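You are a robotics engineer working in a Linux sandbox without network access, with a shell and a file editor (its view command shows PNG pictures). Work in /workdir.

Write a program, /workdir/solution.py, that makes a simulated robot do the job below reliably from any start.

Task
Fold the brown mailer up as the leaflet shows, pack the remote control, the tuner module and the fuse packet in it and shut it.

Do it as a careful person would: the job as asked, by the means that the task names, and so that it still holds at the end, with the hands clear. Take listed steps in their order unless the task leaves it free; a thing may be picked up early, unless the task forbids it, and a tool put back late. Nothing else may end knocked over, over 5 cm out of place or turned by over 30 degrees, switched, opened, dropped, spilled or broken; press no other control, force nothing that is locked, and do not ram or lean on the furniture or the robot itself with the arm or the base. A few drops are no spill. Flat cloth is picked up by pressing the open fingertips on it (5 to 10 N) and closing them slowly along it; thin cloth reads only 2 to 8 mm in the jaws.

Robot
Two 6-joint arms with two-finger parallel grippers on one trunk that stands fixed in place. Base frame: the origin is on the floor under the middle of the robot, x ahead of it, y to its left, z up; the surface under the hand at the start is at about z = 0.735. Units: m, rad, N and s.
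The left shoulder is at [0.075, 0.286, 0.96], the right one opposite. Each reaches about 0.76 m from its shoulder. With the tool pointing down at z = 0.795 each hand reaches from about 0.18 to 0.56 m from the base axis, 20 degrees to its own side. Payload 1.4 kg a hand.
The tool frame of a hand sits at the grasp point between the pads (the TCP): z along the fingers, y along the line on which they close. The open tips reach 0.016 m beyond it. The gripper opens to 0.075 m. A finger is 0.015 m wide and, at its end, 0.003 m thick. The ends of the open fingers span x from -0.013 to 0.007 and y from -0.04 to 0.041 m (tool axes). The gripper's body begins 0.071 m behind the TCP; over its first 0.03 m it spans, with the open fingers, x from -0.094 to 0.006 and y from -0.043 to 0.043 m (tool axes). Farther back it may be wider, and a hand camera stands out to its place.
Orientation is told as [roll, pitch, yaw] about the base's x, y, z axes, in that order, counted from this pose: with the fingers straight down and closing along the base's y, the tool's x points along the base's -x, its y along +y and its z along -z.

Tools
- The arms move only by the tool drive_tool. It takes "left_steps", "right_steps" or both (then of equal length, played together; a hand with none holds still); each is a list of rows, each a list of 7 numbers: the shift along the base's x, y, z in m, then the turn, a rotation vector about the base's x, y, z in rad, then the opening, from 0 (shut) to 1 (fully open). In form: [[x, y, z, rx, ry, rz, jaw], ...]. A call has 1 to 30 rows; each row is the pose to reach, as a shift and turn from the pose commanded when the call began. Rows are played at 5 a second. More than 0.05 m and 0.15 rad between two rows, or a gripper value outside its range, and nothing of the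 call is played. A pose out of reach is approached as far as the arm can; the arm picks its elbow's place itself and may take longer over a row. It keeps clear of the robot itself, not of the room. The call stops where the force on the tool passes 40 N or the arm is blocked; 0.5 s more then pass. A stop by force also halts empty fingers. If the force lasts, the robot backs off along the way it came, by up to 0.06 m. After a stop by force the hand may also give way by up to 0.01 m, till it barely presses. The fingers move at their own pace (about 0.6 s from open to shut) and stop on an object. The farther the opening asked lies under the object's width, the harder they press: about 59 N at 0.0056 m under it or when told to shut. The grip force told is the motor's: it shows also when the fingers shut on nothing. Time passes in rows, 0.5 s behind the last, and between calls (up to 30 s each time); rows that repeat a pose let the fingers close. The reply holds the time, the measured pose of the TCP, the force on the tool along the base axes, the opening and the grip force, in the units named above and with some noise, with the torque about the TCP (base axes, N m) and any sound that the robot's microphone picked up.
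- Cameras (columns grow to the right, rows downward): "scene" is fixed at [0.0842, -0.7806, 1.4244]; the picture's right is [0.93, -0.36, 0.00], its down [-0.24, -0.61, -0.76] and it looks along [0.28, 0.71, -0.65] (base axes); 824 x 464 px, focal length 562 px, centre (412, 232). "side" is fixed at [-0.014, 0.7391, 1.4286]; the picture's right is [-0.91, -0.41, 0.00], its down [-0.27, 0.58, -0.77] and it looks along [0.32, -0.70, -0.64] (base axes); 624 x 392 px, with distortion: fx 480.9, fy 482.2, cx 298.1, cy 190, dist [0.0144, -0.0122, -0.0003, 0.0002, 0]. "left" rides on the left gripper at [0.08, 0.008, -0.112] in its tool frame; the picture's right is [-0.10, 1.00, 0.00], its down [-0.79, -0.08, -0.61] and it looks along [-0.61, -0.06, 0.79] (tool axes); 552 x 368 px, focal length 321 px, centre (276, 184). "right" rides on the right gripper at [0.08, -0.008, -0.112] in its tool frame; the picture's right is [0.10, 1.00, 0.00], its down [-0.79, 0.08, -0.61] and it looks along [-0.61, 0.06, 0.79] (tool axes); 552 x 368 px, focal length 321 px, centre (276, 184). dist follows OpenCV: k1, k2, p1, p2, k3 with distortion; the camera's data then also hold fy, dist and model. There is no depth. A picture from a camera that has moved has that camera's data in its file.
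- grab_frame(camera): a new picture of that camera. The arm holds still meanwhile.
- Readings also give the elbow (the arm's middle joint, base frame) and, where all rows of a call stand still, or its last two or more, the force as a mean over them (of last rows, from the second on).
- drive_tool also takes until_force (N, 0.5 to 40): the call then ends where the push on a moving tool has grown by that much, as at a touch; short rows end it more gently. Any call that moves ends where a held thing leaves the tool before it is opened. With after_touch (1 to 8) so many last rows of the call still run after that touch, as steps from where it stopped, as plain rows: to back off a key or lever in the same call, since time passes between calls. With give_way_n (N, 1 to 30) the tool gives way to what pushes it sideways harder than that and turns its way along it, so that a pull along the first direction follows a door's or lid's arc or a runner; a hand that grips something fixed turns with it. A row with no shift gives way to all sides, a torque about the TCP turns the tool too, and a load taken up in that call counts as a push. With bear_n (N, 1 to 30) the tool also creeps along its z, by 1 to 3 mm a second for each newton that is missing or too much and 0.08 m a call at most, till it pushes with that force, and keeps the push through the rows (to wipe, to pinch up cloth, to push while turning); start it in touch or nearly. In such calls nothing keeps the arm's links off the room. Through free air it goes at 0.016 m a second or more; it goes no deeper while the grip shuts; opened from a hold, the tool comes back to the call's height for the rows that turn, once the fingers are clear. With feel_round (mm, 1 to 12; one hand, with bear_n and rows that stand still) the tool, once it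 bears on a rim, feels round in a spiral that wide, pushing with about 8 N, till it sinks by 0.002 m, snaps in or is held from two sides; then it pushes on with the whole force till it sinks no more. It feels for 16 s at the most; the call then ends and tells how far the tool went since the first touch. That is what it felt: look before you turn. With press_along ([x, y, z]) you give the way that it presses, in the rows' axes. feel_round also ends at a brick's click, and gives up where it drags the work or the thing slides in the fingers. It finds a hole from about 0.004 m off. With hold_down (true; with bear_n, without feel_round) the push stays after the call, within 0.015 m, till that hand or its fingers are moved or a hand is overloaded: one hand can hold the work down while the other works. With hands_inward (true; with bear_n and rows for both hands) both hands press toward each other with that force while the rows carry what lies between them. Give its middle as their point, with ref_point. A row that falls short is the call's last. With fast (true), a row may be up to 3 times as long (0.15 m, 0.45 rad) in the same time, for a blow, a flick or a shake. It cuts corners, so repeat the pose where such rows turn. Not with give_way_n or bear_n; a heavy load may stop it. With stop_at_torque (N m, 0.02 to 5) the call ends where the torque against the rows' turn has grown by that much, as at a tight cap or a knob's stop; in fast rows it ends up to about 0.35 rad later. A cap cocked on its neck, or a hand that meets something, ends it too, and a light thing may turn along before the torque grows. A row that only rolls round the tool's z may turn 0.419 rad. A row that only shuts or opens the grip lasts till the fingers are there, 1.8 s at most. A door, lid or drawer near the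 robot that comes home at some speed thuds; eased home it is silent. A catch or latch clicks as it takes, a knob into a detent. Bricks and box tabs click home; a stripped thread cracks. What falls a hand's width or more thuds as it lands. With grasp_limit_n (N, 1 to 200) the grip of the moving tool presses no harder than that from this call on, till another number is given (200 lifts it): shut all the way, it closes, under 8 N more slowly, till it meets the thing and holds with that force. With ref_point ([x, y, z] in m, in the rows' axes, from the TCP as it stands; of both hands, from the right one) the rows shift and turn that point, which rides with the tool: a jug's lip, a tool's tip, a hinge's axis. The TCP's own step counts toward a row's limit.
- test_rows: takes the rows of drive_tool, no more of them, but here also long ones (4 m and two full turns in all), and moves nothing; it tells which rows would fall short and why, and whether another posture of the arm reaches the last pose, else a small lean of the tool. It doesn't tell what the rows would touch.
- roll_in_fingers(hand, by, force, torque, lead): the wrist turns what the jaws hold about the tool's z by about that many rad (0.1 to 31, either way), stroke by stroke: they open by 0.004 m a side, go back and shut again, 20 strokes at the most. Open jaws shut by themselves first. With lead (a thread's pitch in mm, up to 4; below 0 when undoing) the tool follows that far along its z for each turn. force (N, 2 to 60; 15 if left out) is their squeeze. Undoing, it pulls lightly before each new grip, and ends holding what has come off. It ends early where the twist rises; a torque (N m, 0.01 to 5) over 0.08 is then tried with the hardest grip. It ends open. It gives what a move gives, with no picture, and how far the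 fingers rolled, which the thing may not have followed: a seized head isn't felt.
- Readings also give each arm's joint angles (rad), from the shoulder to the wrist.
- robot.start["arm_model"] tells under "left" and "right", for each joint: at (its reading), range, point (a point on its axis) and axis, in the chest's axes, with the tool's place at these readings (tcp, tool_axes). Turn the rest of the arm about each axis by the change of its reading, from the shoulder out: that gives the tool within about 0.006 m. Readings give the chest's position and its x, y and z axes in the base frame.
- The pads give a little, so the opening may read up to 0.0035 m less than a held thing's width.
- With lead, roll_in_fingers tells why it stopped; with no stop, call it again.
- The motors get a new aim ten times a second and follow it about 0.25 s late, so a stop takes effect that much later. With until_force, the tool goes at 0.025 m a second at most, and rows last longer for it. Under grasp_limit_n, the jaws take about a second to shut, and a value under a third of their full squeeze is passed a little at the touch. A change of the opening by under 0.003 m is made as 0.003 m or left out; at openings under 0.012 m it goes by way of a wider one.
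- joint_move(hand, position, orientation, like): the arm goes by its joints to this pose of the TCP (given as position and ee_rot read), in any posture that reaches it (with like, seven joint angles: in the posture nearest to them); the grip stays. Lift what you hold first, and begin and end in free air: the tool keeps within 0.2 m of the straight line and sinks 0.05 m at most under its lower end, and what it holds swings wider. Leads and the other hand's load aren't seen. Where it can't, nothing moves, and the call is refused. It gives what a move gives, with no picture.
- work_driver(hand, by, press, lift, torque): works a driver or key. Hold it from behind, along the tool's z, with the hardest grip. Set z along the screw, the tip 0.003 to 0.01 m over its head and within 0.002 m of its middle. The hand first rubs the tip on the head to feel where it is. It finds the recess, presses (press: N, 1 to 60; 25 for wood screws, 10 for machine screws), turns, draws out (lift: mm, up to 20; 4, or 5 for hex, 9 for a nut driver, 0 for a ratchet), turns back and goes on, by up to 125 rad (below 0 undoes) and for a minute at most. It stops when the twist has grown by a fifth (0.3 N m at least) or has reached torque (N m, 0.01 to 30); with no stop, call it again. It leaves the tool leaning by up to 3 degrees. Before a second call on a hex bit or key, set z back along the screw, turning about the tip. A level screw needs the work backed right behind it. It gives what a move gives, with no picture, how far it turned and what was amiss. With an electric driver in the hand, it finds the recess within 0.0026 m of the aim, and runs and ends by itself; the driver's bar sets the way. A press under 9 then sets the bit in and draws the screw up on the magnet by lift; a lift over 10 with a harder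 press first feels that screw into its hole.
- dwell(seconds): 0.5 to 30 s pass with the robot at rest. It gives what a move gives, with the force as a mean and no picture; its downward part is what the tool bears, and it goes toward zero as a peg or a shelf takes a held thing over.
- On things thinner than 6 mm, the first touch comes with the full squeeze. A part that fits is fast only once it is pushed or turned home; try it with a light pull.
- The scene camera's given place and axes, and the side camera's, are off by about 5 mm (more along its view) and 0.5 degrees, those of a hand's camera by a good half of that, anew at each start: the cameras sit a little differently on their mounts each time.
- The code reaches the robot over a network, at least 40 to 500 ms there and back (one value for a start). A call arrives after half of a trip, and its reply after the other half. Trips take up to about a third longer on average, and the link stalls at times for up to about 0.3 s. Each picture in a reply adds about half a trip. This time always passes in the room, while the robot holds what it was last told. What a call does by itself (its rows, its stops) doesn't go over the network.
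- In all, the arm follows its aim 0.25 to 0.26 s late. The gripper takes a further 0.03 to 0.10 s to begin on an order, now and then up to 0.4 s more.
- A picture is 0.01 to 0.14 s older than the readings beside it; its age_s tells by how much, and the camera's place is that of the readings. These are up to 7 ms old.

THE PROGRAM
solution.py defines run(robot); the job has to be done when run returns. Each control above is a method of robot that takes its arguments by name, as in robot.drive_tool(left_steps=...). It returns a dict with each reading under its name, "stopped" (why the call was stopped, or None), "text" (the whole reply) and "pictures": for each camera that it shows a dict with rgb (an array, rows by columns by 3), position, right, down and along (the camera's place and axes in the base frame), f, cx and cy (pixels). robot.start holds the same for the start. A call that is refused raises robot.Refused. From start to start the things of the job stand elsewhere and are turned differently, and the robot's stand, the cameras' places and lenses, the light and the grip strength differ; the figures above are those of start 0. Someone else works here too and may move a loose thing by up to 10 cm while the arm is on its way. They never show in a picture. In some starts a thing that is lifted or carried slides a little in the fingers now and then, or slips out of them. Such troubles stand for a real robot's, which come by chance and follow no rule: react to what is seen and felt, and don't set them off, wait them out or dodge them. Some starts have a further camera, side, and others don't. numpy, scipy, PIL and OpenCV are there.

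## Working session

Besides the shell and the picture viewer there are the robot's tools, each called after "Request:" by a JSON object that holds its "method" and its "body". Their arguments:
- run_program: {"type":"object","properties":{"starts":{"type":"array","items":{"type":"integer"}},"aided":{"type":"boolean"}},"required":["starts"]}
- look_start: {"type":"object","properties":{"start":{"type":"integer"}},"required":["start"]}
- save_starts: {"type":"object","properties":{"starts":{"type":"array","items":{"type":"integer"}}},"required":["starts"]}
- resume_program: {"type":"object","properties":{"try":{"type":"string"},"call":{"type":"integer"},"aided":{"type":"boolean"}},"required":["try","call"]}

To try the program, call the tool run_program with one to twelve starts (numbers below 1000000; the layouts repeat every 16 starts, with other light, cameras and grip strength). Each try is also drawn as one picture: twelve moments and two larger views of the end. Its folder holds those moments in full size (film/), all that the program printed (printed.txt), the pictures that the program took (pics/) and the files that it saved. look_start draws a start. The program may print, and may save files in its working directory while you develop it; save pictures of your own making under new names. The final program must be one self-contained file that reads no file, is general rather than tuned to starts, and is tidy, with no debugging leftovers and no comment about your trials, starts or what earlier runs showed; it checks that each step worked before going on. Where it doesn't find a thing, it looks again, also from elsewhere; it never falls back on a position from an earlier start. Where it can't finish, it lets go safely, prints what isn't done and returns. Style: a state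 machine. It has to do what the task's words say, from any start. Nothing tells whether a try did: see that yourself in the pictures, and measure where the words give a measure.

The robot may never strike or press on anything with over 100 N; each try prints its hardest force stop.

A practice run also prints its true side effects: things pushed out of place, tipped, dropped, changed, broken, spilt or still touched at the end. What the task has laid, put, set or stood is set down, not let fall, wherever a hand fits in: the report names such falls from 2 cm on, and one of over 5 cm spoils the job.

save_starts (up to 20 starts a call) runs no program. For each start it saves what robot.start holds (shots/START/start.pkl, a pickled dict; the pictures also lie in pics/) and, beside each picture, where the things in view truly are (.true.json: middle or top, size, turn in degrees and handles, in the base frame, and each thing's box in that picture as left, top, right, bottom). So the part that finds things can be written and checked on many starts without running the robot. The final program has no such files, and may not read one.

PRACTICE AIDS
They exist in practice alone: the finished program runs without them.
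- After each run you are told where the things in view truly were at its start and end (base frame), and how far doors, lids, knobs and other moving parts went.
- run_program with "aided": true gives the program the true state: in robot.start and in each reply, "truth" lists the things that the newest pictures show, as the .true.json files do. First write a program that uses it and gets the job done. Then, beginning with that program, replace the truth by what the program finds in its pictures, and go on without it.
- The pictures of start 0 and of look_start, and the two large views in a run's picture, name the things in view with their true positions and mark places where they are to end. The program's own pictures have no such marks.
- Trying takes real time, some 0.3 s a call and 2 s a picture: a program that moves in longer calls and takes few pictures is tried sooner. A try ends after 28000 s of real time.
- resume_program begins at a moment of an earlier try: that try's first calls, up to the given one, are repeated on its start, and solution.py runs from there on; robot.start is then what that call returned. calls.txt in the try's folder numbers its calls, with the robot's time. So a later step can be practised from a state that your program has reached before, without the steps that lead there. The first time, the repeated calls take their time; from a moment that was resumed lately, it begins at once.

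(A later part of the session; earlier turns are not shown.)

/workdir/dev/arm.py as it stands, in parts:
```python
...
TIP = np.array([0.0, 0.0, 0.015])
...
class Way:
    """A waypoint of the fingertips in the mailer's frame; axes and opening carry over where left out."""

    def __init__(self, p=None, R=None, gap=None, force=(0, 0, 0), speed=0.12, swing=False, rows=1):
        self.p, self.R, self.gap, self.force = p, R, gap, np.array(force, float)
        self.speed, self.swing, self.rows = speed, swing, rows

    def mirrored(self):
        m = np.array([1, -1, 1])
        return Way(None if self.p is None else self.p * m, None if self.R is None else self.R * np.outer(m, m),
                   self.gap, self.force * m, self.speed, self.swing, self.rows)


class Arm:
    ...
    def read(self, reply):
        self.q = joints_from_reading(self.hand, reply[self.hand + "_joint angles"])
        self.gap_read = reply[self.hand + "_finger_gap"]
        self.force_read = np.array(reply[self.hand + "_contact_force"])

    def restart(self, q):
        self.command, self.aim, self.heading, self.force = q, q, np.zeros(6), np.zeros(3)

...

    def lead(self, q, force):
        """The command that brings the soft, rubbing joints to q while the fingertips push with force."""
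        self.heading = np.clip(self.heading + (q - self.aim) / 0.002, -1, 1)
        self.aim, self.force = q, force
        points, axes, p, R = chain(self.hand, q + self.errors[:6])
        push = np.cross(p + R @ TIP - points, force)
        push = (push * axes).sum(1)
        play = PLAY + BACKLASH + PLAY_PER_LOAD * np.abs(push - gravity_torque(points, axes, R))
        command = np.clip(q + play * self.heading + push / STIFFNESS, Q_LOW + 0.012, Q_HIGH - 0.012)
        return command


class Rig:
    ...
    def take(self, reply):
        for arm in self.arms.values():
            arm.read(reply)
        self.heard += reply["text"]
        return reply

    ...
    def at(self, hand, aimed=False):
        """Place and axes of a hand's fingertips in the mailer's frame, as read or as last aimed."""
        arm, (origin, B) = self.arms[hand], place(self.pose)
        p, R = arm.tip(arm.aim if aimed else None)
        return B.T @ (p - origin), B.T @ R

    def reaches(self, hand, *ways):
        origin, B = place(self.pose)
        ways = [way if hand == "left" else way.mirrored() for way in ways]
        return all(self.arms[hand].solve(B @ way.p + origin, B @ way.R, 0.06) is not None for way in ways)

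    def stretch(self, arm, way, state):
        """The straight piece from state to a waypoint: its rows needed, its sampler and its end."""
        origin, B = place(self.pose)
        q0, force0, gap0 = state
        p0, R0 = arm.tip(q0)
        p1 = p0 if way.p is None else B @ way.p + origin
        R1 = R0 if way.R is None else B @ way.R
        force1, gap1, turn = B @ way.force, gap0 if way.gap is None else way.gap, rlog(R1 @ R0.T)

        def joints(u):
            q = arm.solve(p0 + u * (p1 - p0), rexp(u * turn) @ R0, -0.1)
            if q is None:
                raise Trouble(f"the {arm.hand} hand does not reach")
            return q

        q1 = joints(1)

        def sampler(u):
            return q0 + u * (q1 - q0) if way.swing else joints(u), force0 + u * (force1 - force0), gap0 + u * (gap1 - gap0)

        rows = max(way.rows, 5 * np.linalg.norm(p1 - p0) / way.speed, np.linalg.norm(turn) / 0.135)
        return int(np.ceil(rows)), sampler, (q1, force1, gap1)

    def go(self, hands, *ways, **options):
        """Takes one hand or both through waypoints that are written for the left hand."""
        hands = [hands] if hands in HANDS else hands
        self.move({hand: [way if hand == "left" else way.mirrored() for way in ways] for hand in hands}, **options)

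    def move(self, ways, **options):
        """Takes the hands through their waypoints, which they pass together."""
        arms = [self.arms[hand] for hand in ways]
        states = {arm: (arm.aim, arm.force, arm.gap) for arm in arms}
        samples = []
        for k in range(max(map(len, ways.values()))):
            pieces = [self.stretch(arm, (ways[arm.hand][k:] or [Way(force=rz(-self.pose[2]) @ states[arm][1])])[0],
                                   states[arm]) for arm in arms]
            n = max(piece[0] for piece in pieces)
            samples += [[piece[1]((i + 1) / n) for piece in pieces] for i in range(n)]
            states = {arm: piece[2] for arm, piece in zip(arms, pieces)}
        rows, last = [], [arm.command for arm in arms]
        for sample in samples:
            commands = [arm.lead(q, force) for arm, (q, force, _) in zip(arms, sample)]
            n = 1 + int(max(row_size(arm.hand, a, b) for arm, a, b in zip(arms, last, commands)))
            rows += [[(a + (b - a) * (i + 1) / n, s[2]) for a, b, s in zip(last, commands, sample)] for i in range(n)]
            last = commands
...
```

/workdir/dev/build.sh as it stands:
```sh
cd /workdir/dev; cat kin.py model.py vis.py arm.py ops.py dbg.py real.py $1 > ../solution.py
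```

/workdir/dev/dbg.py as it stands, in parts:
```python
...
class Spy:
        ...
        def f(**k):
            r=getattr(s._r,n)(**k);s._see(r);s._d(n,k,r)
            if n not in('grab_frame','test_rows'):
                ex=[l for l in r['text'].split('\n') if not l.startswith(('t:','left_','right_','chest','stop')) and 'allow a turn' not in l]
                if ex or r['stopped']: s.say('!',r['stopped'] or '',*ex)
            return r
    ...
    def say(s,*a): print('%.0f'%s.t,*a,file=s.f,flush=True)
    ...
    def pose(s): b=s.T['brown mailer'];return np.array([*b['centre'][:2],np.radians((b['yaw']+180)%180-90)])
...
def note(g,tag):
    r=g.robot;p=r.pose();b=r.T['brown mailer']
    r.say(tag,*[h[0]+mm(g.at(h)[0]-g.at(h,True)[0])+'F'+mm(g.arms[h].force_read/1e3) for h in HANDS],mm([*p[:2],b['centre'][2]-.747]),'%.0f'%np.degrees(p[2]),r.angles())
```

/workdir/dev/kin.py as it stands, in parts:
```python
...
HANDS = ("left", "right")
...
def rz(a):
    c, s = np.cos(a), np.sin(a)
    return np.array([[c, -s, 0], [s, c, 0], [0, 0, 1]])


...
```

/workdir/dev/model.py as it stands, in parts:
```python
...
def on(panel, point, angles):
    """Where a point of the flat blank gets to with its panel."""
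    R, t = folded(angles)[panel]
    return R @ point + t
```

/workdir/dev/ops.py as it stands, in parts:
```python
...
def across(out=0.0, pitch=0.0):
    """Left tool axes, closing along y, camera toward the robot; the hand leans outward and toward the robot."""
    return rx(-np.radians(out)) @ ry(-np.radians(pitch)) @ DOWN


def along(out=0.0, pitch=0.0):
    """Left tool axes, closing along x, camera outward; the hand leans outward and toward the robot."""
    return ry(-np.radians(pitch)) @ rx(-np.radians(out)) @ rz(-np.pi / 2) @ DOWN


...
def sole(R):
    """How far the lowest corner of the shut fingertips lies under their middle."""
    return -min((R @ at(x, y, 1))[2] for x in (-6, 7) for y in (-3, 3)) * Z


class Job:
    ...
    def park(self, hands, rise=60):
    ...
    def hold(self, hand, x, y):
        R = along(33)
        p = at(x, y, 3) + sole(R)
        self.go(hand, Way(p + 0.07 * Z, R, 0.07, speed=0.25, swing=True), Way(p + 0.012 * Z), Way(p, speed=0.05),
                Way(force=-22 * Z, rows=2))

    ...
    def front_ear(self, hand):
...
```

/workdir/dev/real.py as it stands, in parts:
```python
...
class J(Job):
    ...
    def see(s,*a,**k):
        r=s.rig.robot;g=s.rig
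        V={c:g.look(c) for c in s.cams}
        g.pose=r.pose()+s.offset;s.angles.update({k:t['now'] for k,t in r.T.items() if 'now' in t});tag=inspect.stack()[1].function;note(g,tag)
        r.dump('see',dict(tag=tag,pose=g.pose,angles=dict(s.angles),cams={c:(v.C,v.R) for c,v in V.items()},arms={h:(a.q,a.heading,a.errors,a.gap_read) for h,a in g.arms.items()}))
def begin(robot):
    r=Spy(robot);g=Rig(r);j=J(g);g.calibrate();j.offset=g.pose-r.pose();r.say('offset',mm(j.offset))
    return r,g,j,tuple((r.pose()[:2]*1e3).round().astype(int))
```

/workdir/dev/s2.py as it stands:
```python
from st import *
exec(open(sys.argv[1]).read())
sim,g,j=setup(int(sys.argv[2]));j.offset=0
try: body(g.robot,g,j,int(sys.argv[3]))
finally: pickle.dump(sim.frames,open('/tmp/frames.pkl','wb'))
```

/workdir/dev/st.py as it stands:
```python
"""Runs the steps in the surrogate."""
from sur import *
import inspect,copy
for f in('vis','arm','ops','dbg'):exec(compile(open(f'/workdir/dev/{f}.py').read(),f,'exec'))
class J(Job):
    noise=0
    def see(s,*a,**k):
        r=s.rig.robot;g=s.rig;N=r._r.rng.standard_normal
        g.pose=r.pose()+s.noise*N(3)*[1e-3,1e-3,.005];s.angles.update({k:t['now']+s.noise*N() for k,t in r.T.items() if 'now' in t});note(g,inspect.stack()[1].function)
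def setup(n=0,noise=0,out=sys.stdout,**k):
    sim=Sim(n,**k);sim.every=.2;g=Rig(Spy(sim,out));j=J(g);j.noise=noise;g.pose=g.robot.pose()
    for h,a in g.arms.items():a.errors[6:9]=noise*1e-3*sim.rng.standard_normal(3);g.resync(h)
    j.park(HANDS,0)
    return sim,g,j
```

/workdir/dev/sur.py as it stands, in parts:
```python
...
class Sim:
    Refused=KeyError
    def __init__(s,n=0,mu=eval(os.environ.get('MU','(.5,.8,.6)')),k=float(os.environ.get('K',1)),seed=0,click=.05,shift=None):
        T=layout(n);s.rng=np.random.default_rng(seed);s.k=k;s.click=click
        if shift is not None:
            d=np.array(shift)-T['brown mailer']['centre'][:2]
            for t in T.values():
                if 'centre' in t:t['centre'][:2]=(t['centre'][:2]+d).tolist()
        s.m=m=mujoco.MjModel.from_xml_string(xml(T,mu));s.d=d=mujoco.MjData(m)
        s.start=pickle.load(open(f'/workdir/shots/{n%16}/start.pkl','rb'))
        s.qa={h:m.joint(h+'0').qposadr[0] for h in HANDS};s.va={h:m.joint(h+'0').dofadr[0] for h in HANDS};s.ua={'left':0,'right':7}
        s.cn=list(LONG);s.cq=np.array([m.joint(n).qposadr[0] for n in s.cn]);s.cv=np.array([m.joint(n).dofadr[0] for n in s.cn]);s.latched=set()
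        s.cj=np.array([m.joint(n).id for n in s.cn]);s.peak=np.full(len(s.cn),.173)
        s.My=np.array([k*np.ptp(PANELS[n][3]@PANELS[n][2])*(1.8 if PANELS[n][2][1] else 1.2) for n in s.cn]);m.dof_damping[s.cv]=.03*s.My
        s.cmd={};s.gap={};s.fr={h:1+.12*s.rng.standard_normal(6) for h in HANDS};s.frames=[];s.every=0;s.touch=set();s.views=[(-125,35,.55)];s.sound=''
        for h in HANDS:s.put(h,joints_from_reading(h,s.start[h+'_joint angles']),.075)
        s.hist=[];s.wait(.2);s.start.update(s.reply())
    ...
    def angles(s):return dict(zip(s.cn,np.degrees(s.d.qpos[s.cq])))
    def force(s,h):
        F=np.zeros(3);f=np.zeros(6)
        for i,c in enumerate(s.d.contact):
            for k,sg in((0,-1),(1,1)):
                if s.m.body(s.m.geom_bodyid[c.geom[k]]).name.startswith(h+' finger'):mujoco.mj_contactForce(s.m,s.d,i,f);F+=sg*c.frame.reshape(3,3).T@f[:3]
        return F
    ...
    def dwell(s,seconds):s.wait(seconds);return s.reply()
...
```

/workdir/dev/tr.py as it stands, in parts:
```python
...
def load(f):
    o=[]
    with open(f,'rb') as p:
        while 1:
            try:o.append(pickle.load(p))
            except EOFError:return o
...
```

```bash
cd /workdir/dev && python3 - <<'E'
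s=open('arm.py').read()
s=s.replace('''    """A waypoint of the fingertips in the mailer's frame; axes and opening carry over where left out."""

    def __init__(self, p=None, R=None, gap=None, force=(0, 0, 0), speed=0.12, swing=False, rows=1):
        self.p, self.R, self.gap, self.force = p, R, gap, np.array(force, float)
''','''    """A waypoint of the fingertips in the mailer's frame; place, axes and opening carry over where left out."""

    def __init__(self, p=None, R=None, gap=None, force=(0, 0, 0), torque=(0, 0, 0), speed=0.12, swing=False, rows=1):
        self.p, self.R, self.gap, self.load = p, R, gap, np.array([force, torque], float)
''')
s=s.replace("self.gap, self.force * m, self.speed","self.gap, self.load[0] * m, -self.load[1] * m, self.speed")
s=s.replace("self.command, self.aim, self.heading, self.force = q, q, np.zeros(6), np.zeros(3)","self.command, self.aim, self.heading, self.load = q, q, np.zeros(6), np.zeros((2, 3))")
s=s.replace('''    def lead(self, q, force):
        """The command that brings the soft, rubbing joints to q while the fingertips push with force."""''','''    def lead(self, q, load):
        """The command that brings the soft, rubbing joints to q while the fingertips exert a force and a torque."""''')
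s=s.replace("self.aim, self.force = q, force","self.aim, self.load = q, load")
s=s.replace('''        push = np.cross(p + R @ TIP - points, force)
        push = (push * axes).sum(1)
''','''        push = ((np.cross(p + R @ TIP - points, load[0]) + load[1]) * axes).sum(1)
''')
s=s.replace("q0, force0, gap0 = state","q0, load0, gap0 = state").replace("force1, gap1, turn = B @ way.force,","load1, gap1, turn = way.load @ B.T,").replace("force0 + u * (force1 - force0)","load0 + u * (load1 - load0)").replace("(q1, force1, gap1)","(q1, load1, gap1)")
s=s.replace("(arm.aim, arm.force, arm.gap)","(arm.aim, arm.load, arm.gap)")
s=s.replace('''            pieces = [self.stretch(arm, (ways[arm.hand][k:] or [Way(force=rz(-self.pose[2]) @ states[arm][1])])[0],
                                   states[arm]) for arm in arms]
''','''            pieces = [self.stretch(arm, ways[arm.hand][k], states[arm]) if k < len(ways[arm.hand])
                      else (1, lambda u, state=states[arm]: state, states[arm]) for arm in arms]
''')
open('arm.py','w').write(s)
s=open('sur.py').read()
s=s.replace("'(.5,.8,.6)'","'(.5,.8,.5)'").replace("get('K',1)","get('K',.6)").replace("else 1.2)","else 1.4)")
open('sur.py','w').write(s)
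E
cat > exp8.py <<'E'
import traceback
def finger(p,R,off,gap=None,force=(0,0,0),torque=0,**k):
    d=R[:,1]*off
    return Way(p-d,R,gap,force,np.cross(d,force)+torque,**k)
def arcw(a,depth,push,R,y=60,M=.25,**k):
    t=np.radians(a);u=Z*np.sin(t)-X*np.cos(t);n=Z*np.cos(t)+X*np.sin(t)
    p=at(-56.5,y,0)+(.0705*u-depth*Z-.003*X if a<=90 else (.0705-depth)*u-.004*n)+sole(R)
    return Way(p,R,force=-push*u+n*M/(.0705 if a<=90 else .0705-depth),**k)
def staged(j,W):
    g=j.rig;r=g.robot
    for i in range(5):
        a0=j.angles['front'];depth=min(.0705*np.sin(np.radians(max(a0,0))),.022)
        R=along(12,-8 if a0<2.5 else 0);push=12 if a0<2.5 else 7 if a0<15 else 2;top=35 if a0<2.5 else 62 if a0<15 else 88
        e=arcw(a0,depth,0,R).p;dn=-3*Z*(a0<15)
        j.go(W,Way(e+at(-9,0,25),R,0,speed=.25,swing=True),Way(e+at(-8,0,0),force=dn,speed=.06),Way(e,force=dn+2*X,speed=.04),Way(force=push*X+dn/2,rows=2),
             *[arcw(a,depth,push,R,M=.22*min(1,(a-a0)/(15+a0)),speed=.06) for a in np.linspace(a0,top,6)])
        note(g,'top')
        if a0>=15:return True
        j.go(W,Way(arcw(top,depth,0,R).p-.02*X),Way(e+at(-12,0,30)));j.see()
def over(j,W,y=60):
    g=j.rig;R=along(25,5)
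    for A in((105,120),(135,),(150,),(168,)): j.go(W,*[arcw(a,.02,1,R,y,speed=.08) for a in A]);note(g,'over%d'%A[-1])
    j.go(W,Way(force=-10*Z,rows=3));g.take(g.robot.dwell(seconds=4));j.see()
    j.go(W,*[arcw(a,.02,0,R,y,M=0) for a in(150,130,100)],Way(at(-80,y,62)),Way(at(-85,110,90)));j.see()
def span(j,W,out,sq):
    g=j.rig;y=60;H=at(-52,y,3)
    top=next(a for a in range(-44,0,2) if g.reaches(W,finger(H,along(out,a-4),.036)))
    for i in range(3):
        R=along(out,4);s=sole(R);a0=j.angles['front'];e=at(-56.5-70.5*np.cos(np.radians(a0)),y,0)+s
        j.go(W,finger(e+at(-6,0,50),R,-.0375,.075,speed=.25,swing=True),finger(e+at(-6,0,10),R,-.0375),finger(e-.006*X,R,-.0375,force=-2*Z,speed=.05),finger(e+.002*X,R,-.0375,force=X-2*Z,speed=.04))
        H=e+at(74,0,3)
        j.go(W,finger(H,along(out,3),.036,force=-26*Z,torque=-.1*Y,rows=3));note(g,'pressed')
        j.go(W,finger(H,along(out,3),.036,0,force=-26*Z,torque=-.1*Y,rows=3),grasp_limit_n=sq);note(g,'gap %.1f'%(g.arms[W].gap_read*1e3))
        for A in((-4,-12),(top/2-6,top)):
            j.go(W,*[finger(H,along(out,a),.036,force=-26*Z,torque=.25*Y) for a in A]);note(g,'roll %d gap %.1f'%(A[-1],g.arms[W].gap_read*1e3))
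        j.go(W,finger(H,along(out,top),.036,.075,force=-5*Z),finger(H+at(-10,0,8),along(out,top/2),.036),grasp_limit_n=200);j.see()
        if j.angles['front']>19:break
    a0=j.angles['front']
    def pin(a,pitch,**k):
        R=along(out,pitch);gap=.028*np.cos(np.radians(a+pitch))+.003
        return finger(on('front',at(-99,y,3),{'front':a}),R,gap/2,gap,**k)
    w=pin(a0,6);j.go(W,Way(w.p+.015*Z,w.R,.05),Way(w.p-.004*X,w.R,.04,speed=.06),*[pin(a,6,force=-1*Z) for a in np.linspace(a0,84,6)],Way(gap=0,rows=3));j.see()
    j.go(W,*[Way(on('front',at(-99,y,1.5),{'front':a}),along(out,90-a),force=-4*Z,torque=.25*Y) for a in np.linspace(84,80-top,4)]);j.see()
    j.go(W,Way(at(-56,y,45),along(out),force=-Z),Way(at(-80,y,40),gap=.06,rows=3),Way(at(-90,y,90)));j.see()
    a0=j.angles['front'];R=along(20,-25);e=arcw(a0,.02,0,R).p
    j.go(W,Way(e+at(-25,0,35),R,0),Way(e+at(-20,0,0)),*[Way(arcw(a,.02,0,R).p-.008*X,force=-4*Z+2*X,speed=.06) for a in np.linspace(a0,89,4)]);j.see()
def fric(j):
    g=j.rig;r=g.robot
    def drag(h,p,d,N,R,tag):
        try:
            j.go(h,Way(p+.05*Z,R,0,speed=.25,swing=True),Way(p+.01*Z),Way(p,speed=.05),Way(force=-N*Z,rows=2))
            for u in(.5,1): j.go(h,Way(p+d*.04*u,force=N*(d*.6-Z),speed=.03));note(g,tag)
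            j.go(h,Way(force=-2*Z),Way(p+d*.04+.04*Z))
        except Trouble as e:r.say(e);j.park(h)
    j.see()
    drag('left',at(0,60,3),Y,12,across(10),'free card')
    drag('left',at(-110,190,0),Y,12,across(10),'board')
    j.see();j.hold('right',0,40);drag('left',at(0,115,3),Y,10,across(10),'held card');drag('left',at(0,230,3),-Y,10,across(10),'held card in')
def body(r,g,j,v):
    j.park(HANDS,0)
    H,W=('right','left') if v%2 else HANDS
    j.cams=(W,)
    if v==4:return fric(j)
    j.see()
    if v<2:
        j.hold(H,58,50)
        if staged(j,W):over(j,W);j.front_ear(W)
    else: span(j,W,(0,15)[v-2],(10,14)[v-2]);over(j,W)
def run(robot):
    r,g,j,key=begin(robot)
    try: body(r,g,j,[(367,-20),(361,-5),(360,5),(361,-2),(367,-70)].index(key))
    except Trouble as e: r.say('trouble',e,[f.name for f in traceback.extract_tb(e.__traceback__)][1:-2])
E
for a in "12 0" "8 2" "14 4"; do python3 s2.py exp8.py $a | cut -c1-150; done
```

```text
6 body l(-2,-1,-2)F(0,0,0) r(-1,0,-2)F(0,0,0) (367,-20,0) -0 
15 top l(-2,3,-0)F(1,1,24) r(72,21,12)F(0,0,0) (376,-21,0) 3 front=6
17 staged l(-2,3,-0)F(-1,4,29) r(6,-3,-2)F(0,0,0) (376,-21,0) 3 
22 top l(-2,4,-0)F(1,2,27) r(-5,-2,-3)F(-7,-0,4) (376,-21,0) 3 front=56
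24 staged l(-2,4,-0)F(0,1,25) r(-1,-2,-2)F(0,0,0) (376,-21,0) 3 front=25
28 top l(-2,4,-0)F(0,1,26) r(1,1,1)F(-3,0,3) (378,-20,0) 3 front=87
30 over120 l(-2,4,-0)F(1,2,26) r(-8,-2,-3)F(-4,-0,4) (379,-20,0) 3 front=106
31 over135 l(-2,4,-0)F(-1,2,27) r(-9,-2,-1)F(-5,-1,8) (379,-20,0) 3 front=123 lfe=-3 rfe=-3
33 over150 l(-2,4,-1)F(-2,1,23) r(-14,-2,6)F(-6,-3,15) (379,-20,-0) 3 front=129 lfe=-7 rfe=-7
34 over168 l(-2,4,-1)F(1,2,27) r(-21,-3,18)F(-7,-6,26) (379,-20,-0) 3 front=132 lfe=-10 rfe=-10
40 over l(-2,4,-0)F(1,2,27) r(-24,-1,15)F(-7,-4,27) (379,-20,0) 3 
42 over l(-2,4,-0)F(1,2,27) r(-3,-1,-3)F(0,0,0) (379,-20,0) 3 front=77 lfe=-1 rfe=-1
49 front_ear l(-2,5,-0)F(2,2,28) r(-31,3,-4)F(-4,1,2) (379,-19,0) 3 front=106 rfe=6
6 body l(-1,1,-2)F(0,0,0) r(-1,-0,-2)F(0,0,0) (360,5,0) -0 
11 pressed l(-1,1,-2)F(0,0,0) r(-4,-7,-0)F(-1,-1,26) (360,5,0) -0 
13 gap 72.1 l(-1,1,-2)F(0,0,0) r(-3,-6,-0)F(-1,-1,27) (360,5,0) -0 
14 roll -12 gap 70.6 l(-1,1,-2)F(0,0,0) r(-2,-6,-0)F(0,-1,30) (360,5,-0) -0 front=15
16 roll -36 gap -3.7 l(-1,1,-2)F(0,0,0) r(26,-4,-22)F(5,-1,21) (360,6,0) -0 front=3
18 span l(-1,1,-2)F(0,0,0) r(-2,-1,-3)F(0,0,0) (359,5,0) -0 
22 pressed l(-1,1,-3)F(0,0,0) r(-4,-7,-0)F(-0,-1,26) (359,5,0) -0 
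24 gap 70.9 l(-1,1,-3)F(0,0,0) r(-3,-7,-0)F(-1,-0,27) (359,5,0) -0 
25 roll -12 gap 69.5 l(-1,1,-3)F(0,0,0) r(-3,-6,-0)F(0,-2,24) (359,6,0) -0 front=18
27 roll -36 gap 66.7 l(-1,1,-3)F(0,0,0) r(-2,-6,-1)F(1,-1,26) (359,6,0) -0 front=41
29 span l(-1,1,-3)F(0,0,0) r(-2,-1,-3)F(0,0,0) (378,9,0) 1 front=5
33 pressed l(-1,1,-3)F(0,0,0) r(-5,-7,-0)F(-0,-1,25) (378,9,0) 1 
35 gap 70.9 l(-1,1,-3)F(0,0,0) r(-3,-7,-0)F(-1,-1,27) (378,9,0) 1 
36 roll -12 gap 69.5 l(-1,1,-3)F(0,0,0) r(-3,-6,-0)F(1,-2,24) (378,9,0) 1 front=21
38 roll -36 gap 66.6 l(-2,1,-3)F(0,0,0) r(-2,-5,-1)F(-1,-3,37) (378,10,-0) 1 front=44
40 span l(-1,1,-3)F(0,0,0) r(-2,-1,-3)F(0,0,0) (392,12,0) 2 front=5
44 span l(-2,1,-3)F(0,0,0) r(-2,-2,-2)F(0,0,0) (395,12,0) 2 
47 span l(-2,1,-3)F(0,0,0) r(-2,-0,-13)F(0,0,0) (395,12,0) 2 
50 span l(-2,1,-3)F(0,0,0) r(-0,-1,-1)F(0,0,0) (395,12,0) 2 
54 span l(-2,1,-3)F(0,0,0) r(17,-2,-11)F(0,0,0) (414,18,0) 3 
57 over120 l(-2,1,-3)F(0,0,0) r(14,-5,-2)F(0,0,0) (414,18,0) 3 
58 over135 l(-2,1,-3)F(0,0,0) r(8,-7,-7)F(0,0,0) (414,18,0) 3 
59 over150 l(-2,1,-3)F(0,0,0) r(-0,-8,-12)F(0,0,0) (414,18,0) 3 
60 over168 l(-2,1,-3)F(0,0,0) r(-11,-9,-12)F(-1,-1,3) (414,18,0) 3 
66 over l(-2,1,-3)F(0,0,0) r(-13,-10,-13)F(-0,-0,7) (414,18,0) 3 
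69 over l(-2,1,-3)F(0,0,0) r(-3,-2,-3)F(0,0,0) (414,18,0) 3 
6 fric l(-1,1,-2)F(0,0,0) r(-2,0,-3)F(0,0,0) (367,-70,0) -0 
11 free card l(-5,2,-1)F(-1,-6,14) r(-2,0,-3)F(0,0,0) (368,-62,0) -1 
13 free card l(-2,4,-1)F(-0,-6,13) r(-2,0,-3)F(0,0,0) (368,-53,0) -1 
18 !  TOUCH {"{'left-body': (-7, 11)}"}
20 !  TOUCH {"{'left-body': (-6, 4)}"}
20 board l(-3,-8,0)F(-1,-9,11) r(-1,0,-3)F(0,0,0) (368,-53,0) -1 
21 !  TOUCH {"{'left-body': (-5, 2)}"}
21 board l(0,-7,0)F(-0,-9,12) r(-1,0,-3)F(0,0,0) (368,-53,0) -1 
23 !  TOUCH {"{'left-body': (1, 1)}"}
23 fric l(-2,-4,1)F(0,0,0) r(-1,0,-3)F(0,0,0) (368,-53,0) -1 
32 held card l(-7,-9,-0)F(-1,-8,10) r(-4,-2,-0)F(-2,-2,29) (368,-53,0) -1 
33 held card l(-4,-9,-0)F(-1,-8,10) r(-4,-2,-0)F(-1,-0,25) (368,-53,0) -1 
40 held card in l(-2,12,1)F(-0,0,1) r(-4,-2,-0)F(-1,-4,32) (368,-53,0) -1 
41 held card in l(-1,20,1)F(2,13,17) r(-4,-2,-0)F(-1,-5,33) (368,-53,0) -1 
```

```bash
cd /workdir/dev && python3 - <<'E'
s=open('exp8.py').read()
s=s.replace("j.go(W,finger(H,along(out,top),.036,.075,force=-5*Z),finger(H+at(-10,0,8),along(out,top/2),.036),grasp_limit_n=200)","j.go(W,*[finger(H,along(out,a),.036,.075,force=-f*Z) for a,f in((top,20),(top*.8,10),(top*.5,5),(top*.2,2),(0,0))],finger(H+at(0,0,40),along(out,0),.036),grasp_limit_n=200)")
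s=s.replace("at(-110,190,0)","at(95,190,0)").replace("over(j,W);j.front_ear(W)","over(j,W)")
open('exp8.py','w').write(s)
E
for a in "8 2" "13 3"; do python3 s2.py exp8.py $a | cut -c1-150|tail -16; done; sh build.sh exp8.py
```

```text
30 span l(-1,1,-3)F(0,0,0) r(-1,1,-0)F(0,0,0) (376,8,0) 2 front=5
34 pressed l(-1,1,-3)F(0,0,0) r(-4,-4,-0)F(-1,-1,26) (376,8,0) 2 
36 gap 71.6 l(-1,1,-3)F(0,0,0) r(-3,-4,-0)F(-1,-0,26) (376,8,0) 2 
37 roll -12 gap 70.3 l(-1,1,-3)F(0,0,0) r(-2,-3,-0)F(1,-1,26) (376,8,0) 2 front=21
39 roll -36 gap 67.0 l(-1,1,-3)F(0,0,0) r(-1,-3,-1)F(1,-0,24) (377,9,0) 2 front=41
42 span l(-1,1,-3)F(0,0,0) r(-1,1,-0)F(0,0,0) (393,12,0) 3 front=5
45 span l(-1,1,-3)F(0,0,0) r(-2,-2,-2)F(0,0,0) (397,12,0) 4 
48 span l(-1,1,-3)F(0,0,0) r(-2,-0,-13)F(0,0,0) (397,12,0) 4 
51 span l(-2,1,-3)F(0,0,0) r(-0,-1,-1)F(0,0,0) (397,12,0) 4 
56 span l(-2,1,-3)F(0,0,0) r(17,-2,-12)F(0,0,0) (416,18,0) 4 
58 over120 l(-2,1,-3)F(0,0,0) r(14,-4,-1)F(0,0,0) (416,18,0) 4 
59 over135 l(-2,1,-3)F(0,0,0) r(8,-7,-7)F(0,0,0) (416,18,0) 4 
60 over150 l(-2,1,-3)F(0,0,0) r(0,-7,-12)F(0,0,0) (416,18,0) 4 
62 over168 l(-2,1,-3)F(0,0,0) r(-10,-8,-12)F(-1,-1,3) (416,18,0) 4 
67 over l(-2,1,-3)F(0,0,0) r(-12,-9,-12)F(-0,-0,7) (416,18,0) 4 
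70 over l(-2,1,-3)F(0,0,0) r(-3,-2,-3)F(0,0,0) (416,18,0) 4 
13 !  TOUCH {"{'left-body': (7, 1)}"}
13 gap 64.5 l(-4,9,-1)F(-2,-0,28) r(-1,-0,-3)F(0,0,0) (364,-3,0) -1 
14 roll -12 gap 63.7 l(-3,9,-1)F(0,1,26) r(-1,-0,-3)F(0,0,0) (363,-3,0) -1 front=14
17 roll -44 gap 62.9 l(-0,8,-1)F(1,1,27) r(-1,-0,-3)F(0,0,0) (363,-3,0) -2 front=45
20 span l(-0,-0,0)F(0,0,0) r(-1,-0,-3)F(0,0,0) (373,-6,0) -2 front=5
24 pressed l(-8,6,-1)F(-1,-0,28) r(-1,-0,-3)F(0,0,0) (375,-6,0) -3 front=0
25 gap 66.0 l(-5,7,-1)F(-2,1,36) r(-2,-0,-3)F(0,0,0) (375,-6,0) -3 
27 roll -12 gap 65.2 l(-4,6,-1)F(1,0,25) r(-2,-0,-3)F(0,0,0) (374,-6,0) -3 front=14
29 roll -44 gap 64.2 l(-1,6,-1)F(1,0,27) r(-2,-0,-3)F(0,0,0) (373,-7,0) -3 front=46
32 span l(-1,-1,0)F(0,0,0) r(-2,-0,-3)F(0,0,0) (386,-10,0) -4 front=5
36 pressed l(-8,6,-1)F(-1,0,29) r(-2,-0,-3)F(0,0,0) (388,-10,0) -5 front=0
38 gap 65.9 l(-5,6,-1)F(-2,-0,32) r(-2,-0,-3)F(0,0,0) (388,-10,0) -5 
39 roll -12 gap 65.1 l(-4,6,-1)F(1,-2,15) r(-2,-0,-3)F(0,0,0) (388,-10,0) -5 front=15
41 roll -44 gap 64.2 l(-0,6,-1)F(2,0,29) r(-2,-0,-3)F(0,0,0) (387,-11,0) -5 front=46
45 span l(-0,-0,0)F(0,0,0) r(-2,-0,-3)F(0,0,0) (398,-13,0) -6 front=5
48 span l(-3,3,-4)F(0,0,0) r(-2,-0,-3)F(0,0,0) (401,-15,0) -6 Traceback (most recent call last):
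  File "/workdir/dev/s2.py", line 4, in <module>
    try: body(g.robot,g,j,int(sys.argv[3]))
         ~~~~^^^^^^^^^^^^^^^^^^^^^^^^^^^^^^
  File "<string>", line 68, in body
  File "<string>", line 43, in span
  File "arm", line 162, in go
  File "arm", line 170, in move
  File "arm", line 151, in stretch
  File "arm", line 148, in joints
st.Trouble: the left hand does not reach
```

```bash
cd /workdir/dev && python3 - <<'E'
s=open('exp8.py').read()
a=s.index("        j.go(W,*[finger(H,along(out,a),.036,.075,force=-f*Z)");b=s.index("        if j.angles['front']>19")
s=s[:a]+"        j.go(W,finger(H,along(out,top),.036,.075,force=-20*Z,rows=5),finger(H-.004*X,along(out,top),.036),finger(H+at(-14,0,12),along(out,top),.036),finger(H+at(-14,0,45),along(out,0),.036));j.see()\n"+s[b:]
s=s.replace("Way(gap=0,rows=3));j.see()","Way(gap=0,rows=3),grasp_limit_n=200);j.see()")
open('exp8.py','w').write(s)
E
for a in "8 2" "13 3"; do python3 s2.py exp8.py $a | cut -c1-150|tail -13; done; sh build.sh exp8.py
```

```text
39 roll -12 gap 68.8 l(-2,1,-3)F(0,0,0) r(-3,-7,-0)F(3,-2,20) (359,8,0) -0 front=32
41 roll -36 gap 65.3 l(-2,1,-3)F(0,0,0) r(-2,-6,-1)F(0,-1,26) (361,9,0) 0 front=53
44 span l(-2,1,-3)F(0,0,0) r(-2,-1,-3)F(0,0,0) (360,10,0) 0 front=25
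48 span l(-2,1,-3)F(0,0,0) r(-2,-2,-2)F(0,0,0) (383,14,0) 1 
50 span l(-2,1,-3)F(0,0,0) r(-2,-0,-12)F(0,0,0) (383,14,0) 1 
54 span l(-2,1,-3)F(0,0,0) r(-0,-1,-1)F(0,0,0) (383,14,0) 1 
58 span l(-2,1,-3)F(0,0,0) r(17,-2,-11)F(0,0,0) (419,23,0) 4 
61 over120 l(-2,1,-3)F(0,0,0) r(15,-4,-1)F(0,0,0) (419,23,0) 4 
62 over135 l(-2,1,-3)F(0,0,0) r(9,-7,-7)F(0,0,0) (419,23,0) 4 
63 over150 l(-2,1,-3)F(0,0,0) r(1,-7,-12)F(0,0,0) (419,23,0) 4 
64 over168 l(-2,1,-3)F(0,0,0) r(-9,-8,-12)F(-1,-1,3) (419,23,0) 4 
70 over l(-2,1,-3)F(0,0,0) r(-12,-9,-13)F(-1,-1,10) (419,23,0) 4 
73 over l(-2,1,-3)F(0,0,0) r(-3,-2,-3)F(0,0,0) (419,23,0) 4 
14 roll -12 gap 63.7 l(-3,9,-1)F(0,1,26) r(-1,-0,-3)F(0,0,0) (363,-3,0) -1 front=14
17 roll -44 gap 62.9 l(-0,8,-1)F(1,1,27) r(-1,-0,-3)F(0,0,0) (363,-3,0) -2 front=45
20 span l(-2,1,-1)F(0,0,0) r(-1,-0,-3)F(0,0,0) (360,-4,0) -2 front=20
24 span l(-3,3,-3)F(0,0,0) r(-1,-0,-3)F(0,0,0) (380,-9,0) -3 
26 span l(-2,4,-15)F(0,0,0) r(-2,-0,-3)F(0,0,0) (380,-9,0) -3 
30 span l(-1,1,-1)F(0,0,0) r(-2,-0,-3)F(0,0,0) (380,-9,0) -3 
34 span l(16,3,-13)F(0,0,0) r(-2,-0,-3)F(0,0,0) (412,-18,0) -6 
37 over120 l(13,6,-4)F(0,0,0) r(-2,-0,-3)F(0,0,0) (412,-18,0) -6 
38 over135 l(8,7,-9)F(0,0,0) r(-2,-0,-3)F(0,0,0) (412,-18,0) -6 
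39 over150 l(-0,8,-14)F(0,0,0) r(-2,-0,-3)F(0,0,0) (412,-18,0) -6 
40 over168 l(-10,8,-12)F(-1,1,3) r(-2,-0,-3)F(0,0,0) (412,-18,0) -6 
46 over l(-11,9,-12)F(-1,1,9) r(-2,-0,-3)F(0,0,0) (412,-18,0) -6 
49 over l(-0,1,-1)F(0,0,0) r(-2,-0,-3)F(0,0,0) (412,-18,0) -6 
```

```bash
cd /workdir/dev && python3 - <<'E'
s=open('exp8.py').read()
s=s.replace("w=pin(a0,6);j.go(W,Way(w.p+.015*Z,w.R,.05),Way(w.p-.004*X,w.R,.04,speed=.06),*[pin(a,6,force=-1*Z) for a in np.linspace(a0,84,6)]","w=pin(a0,27);j.go(W,Way(w.p+at(-12,0,20),w.R,.035),Way(w.p+at(-2,0,1),w.R,.03,speed=.06),*[pin(a,27,force=-1*Z) for a in np.linspace(a0,63,6)]").replace("np.linspace(84,80-top,4)","np.linspace(63,80-top,5)")
open('exp8.py','w').write(s)
E
for a in "8 2" "13 3"; do python3 s2.py exp8.py $a | cut -c1-150|tail -13; done; sh build.sh exp8.py
```

```text
41 roll -36 gap 65.3 l(-2,1,-3)F(0,0,0) r(-2,-6,-1)F(0,-1,26) (361,9,0) 0 front=53
44 span l(-2,1,-3)F(0,0,0) r(-2,-1,-3)F(0,0,0) (360,10,0) 0 front=25
48 !  TOUCH {"{'right-body': (-1, 4)}"}
48 span l(-2,1,-3)F(0,0,0) r(5,2,10)F(-1,0,1) (369,16,1) 1 front=61
51 span l(-2,1,-3)F(0,0,0) r(14,6,6)F(17,3,1) (384,26,0) 2 front=113
54 span l(-2,1,-3)F(0,0,0) r(-0,-1,-2)F(0,0,0) (396,24,0) 3 front=57
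59 span l(-1,1,-3)F(0,0,0) r(12,-4,-10)F(-1,-0,1) (439,33,0) 9 
61 over120 l(-1,1,-3)F(0,0,0) r(16,-4,-2)F(-0,-0,-0) (504,48,0) 17 front=60
62 over135 l(-1,1,-3)F(0,0,0) r(8,-6,-8)F(-0,-0,0) (507,49,0) 17 
63 over150 l(-1,1,-3)F(0,0,0) r(1,-6,-12)F(-0,-0,0) (511,50,0) 18 
65 over168 l(-1,1,-3)F(0,0,0) r(-10,-6,-15)F(-1,-1,1) (515,52,0) 19 front=57
70 over l(-1,1,-3)F(0,0,0) r(-12,-5,-15)F(-1,-0,7) (515,52,0) 19 
73 over l(-1,2,-3)F(0,0,0) r(-3,-1,-5)F(0,0,0) (584,82,0) 28 
17 roll -44 gap 62.9 l(-0,8,-1)F(1,1,27) r(-1,-0,-3)F(0,0,0) (363,-3,0) -2 front=45
20 span l(-2,1,-1)F(0,0,0) r(-1,-0,-3)F(0,0,0) (360,-4,0) -2 front=20
24 !  TOUCH {"{'left-body': (-5, 4)}"}
24 span l(12,-6,13)F(-2,0,3) r(-2,-0,-3)F(0,0,0) (384,-13,0) -1 front=60
27 span l(22,-11,15)F(0,-1,2) r(-2,-0,-3)F(0,0,0) (401,-28,-0) -2 front=119
31 span l(-1,1,-1)F(0,0,0) r(-2,-0,-3)F(0,0,0) (414,-30,0) -5 front=60
34 span l(11,4,-12)F(-1,-0,1) r(-2,-0,-3)F(0,0,0) (452,-41,0) -9 front=63
36 over120 l(14,7,-6)F(-0,0,0) r(-2,-0,-3)F(0,0,0) (510,-56,0) -16 
38 over135 l(7,7,-12)F(-0,0,0) r(-2,-0,-3)F(0,0,0) (515,-57,0) -17 
39 over150 l(-0,7,-15)F(0,0,0) r(-2,-0,-3)F(0,0,0) (518,-58,0) -18 
40 over168 l(-10,7,-15)F(-1,1,3) r(-2,-0,-3)F(0,0,0) (523,-60,0) -19 
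46 over l(-11,5,-15)F(-1,0,7) r(-1,-0,-3)F(0,0,0) (523,-60,0) -19 
49 over l(-1,2,-2)F(0,0,0) r(-1,-1,-3)F(0,0,0) (591,-88,0) -28 front=60
```

```bash
cd /workdir/dev && python3 - <<'E'
s=open('exp8.py').read()
a=s.index("    a0=j.angles['front']\n    def pin");b=s.index("def fric")
s=s[:a]+s[b:]
s=s.replace("if j.angles['front']>19:break","if j.angles['front']>15:break")
a=s.index("    if v<2:\n");b=s.index("def run")
s=s[:a]+"    if v>1: span(j,W,(0,15)[v-2],(10,14)[v-2]);j.park(W)\n    j.hold(H,58,50)\n    if staged(j,W):over(j,W)\n"+s[b:]
open('exp8.py','w').write(s)
E
python3 s2.py exp8.py 13 3 | cut -c1-150|tail -9; sh build.sh exp8.py
```

```text
20 span l(-2,1,-1)F(0,0,0) r(-1,-0,-3)F(0,0,0) (360,-4,0) -2 front=20
33 !  TOUCH {"{'left-body': (9, 8)}"}
33 top l(-7,2,-1)F(-4,-0,3) r(-4,-3,-0)F(-2,-2,27) (366,-5,0) -3 front=77
35 over120 l(-11,4,-5)F(-5,0,4) r(-4,-4,-0)F(-1,-2,28) (370,-5,0) -4 front=92
36 over135 l(-13,5,-6)F(-4,1,4) r(-4,-5,-1)F(1,-3,31) (377,-6,0) -5 front=96
38 over150 l(-19,7,-9)F(-5,0,5) r(-4,-6,-1)F(1,-2,28) (379,-6,0) -6 front=100
39 over168 l(-26,4,-4)F(-4,-4,3) r(-4,-6,-1)F(0,0,0) (380,-6,-0) -6 front=103
44 over l(-24,3,-16)F(-2,-0,8) r(-3,-8,-1)F(-1,-1,25) (387,-4,0) -8 
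47 over l(-1,1,-1)F(0,0,0) r(-1,-10,-1)F(-3,-2,27) (395,-3,0) -12 front=59
```

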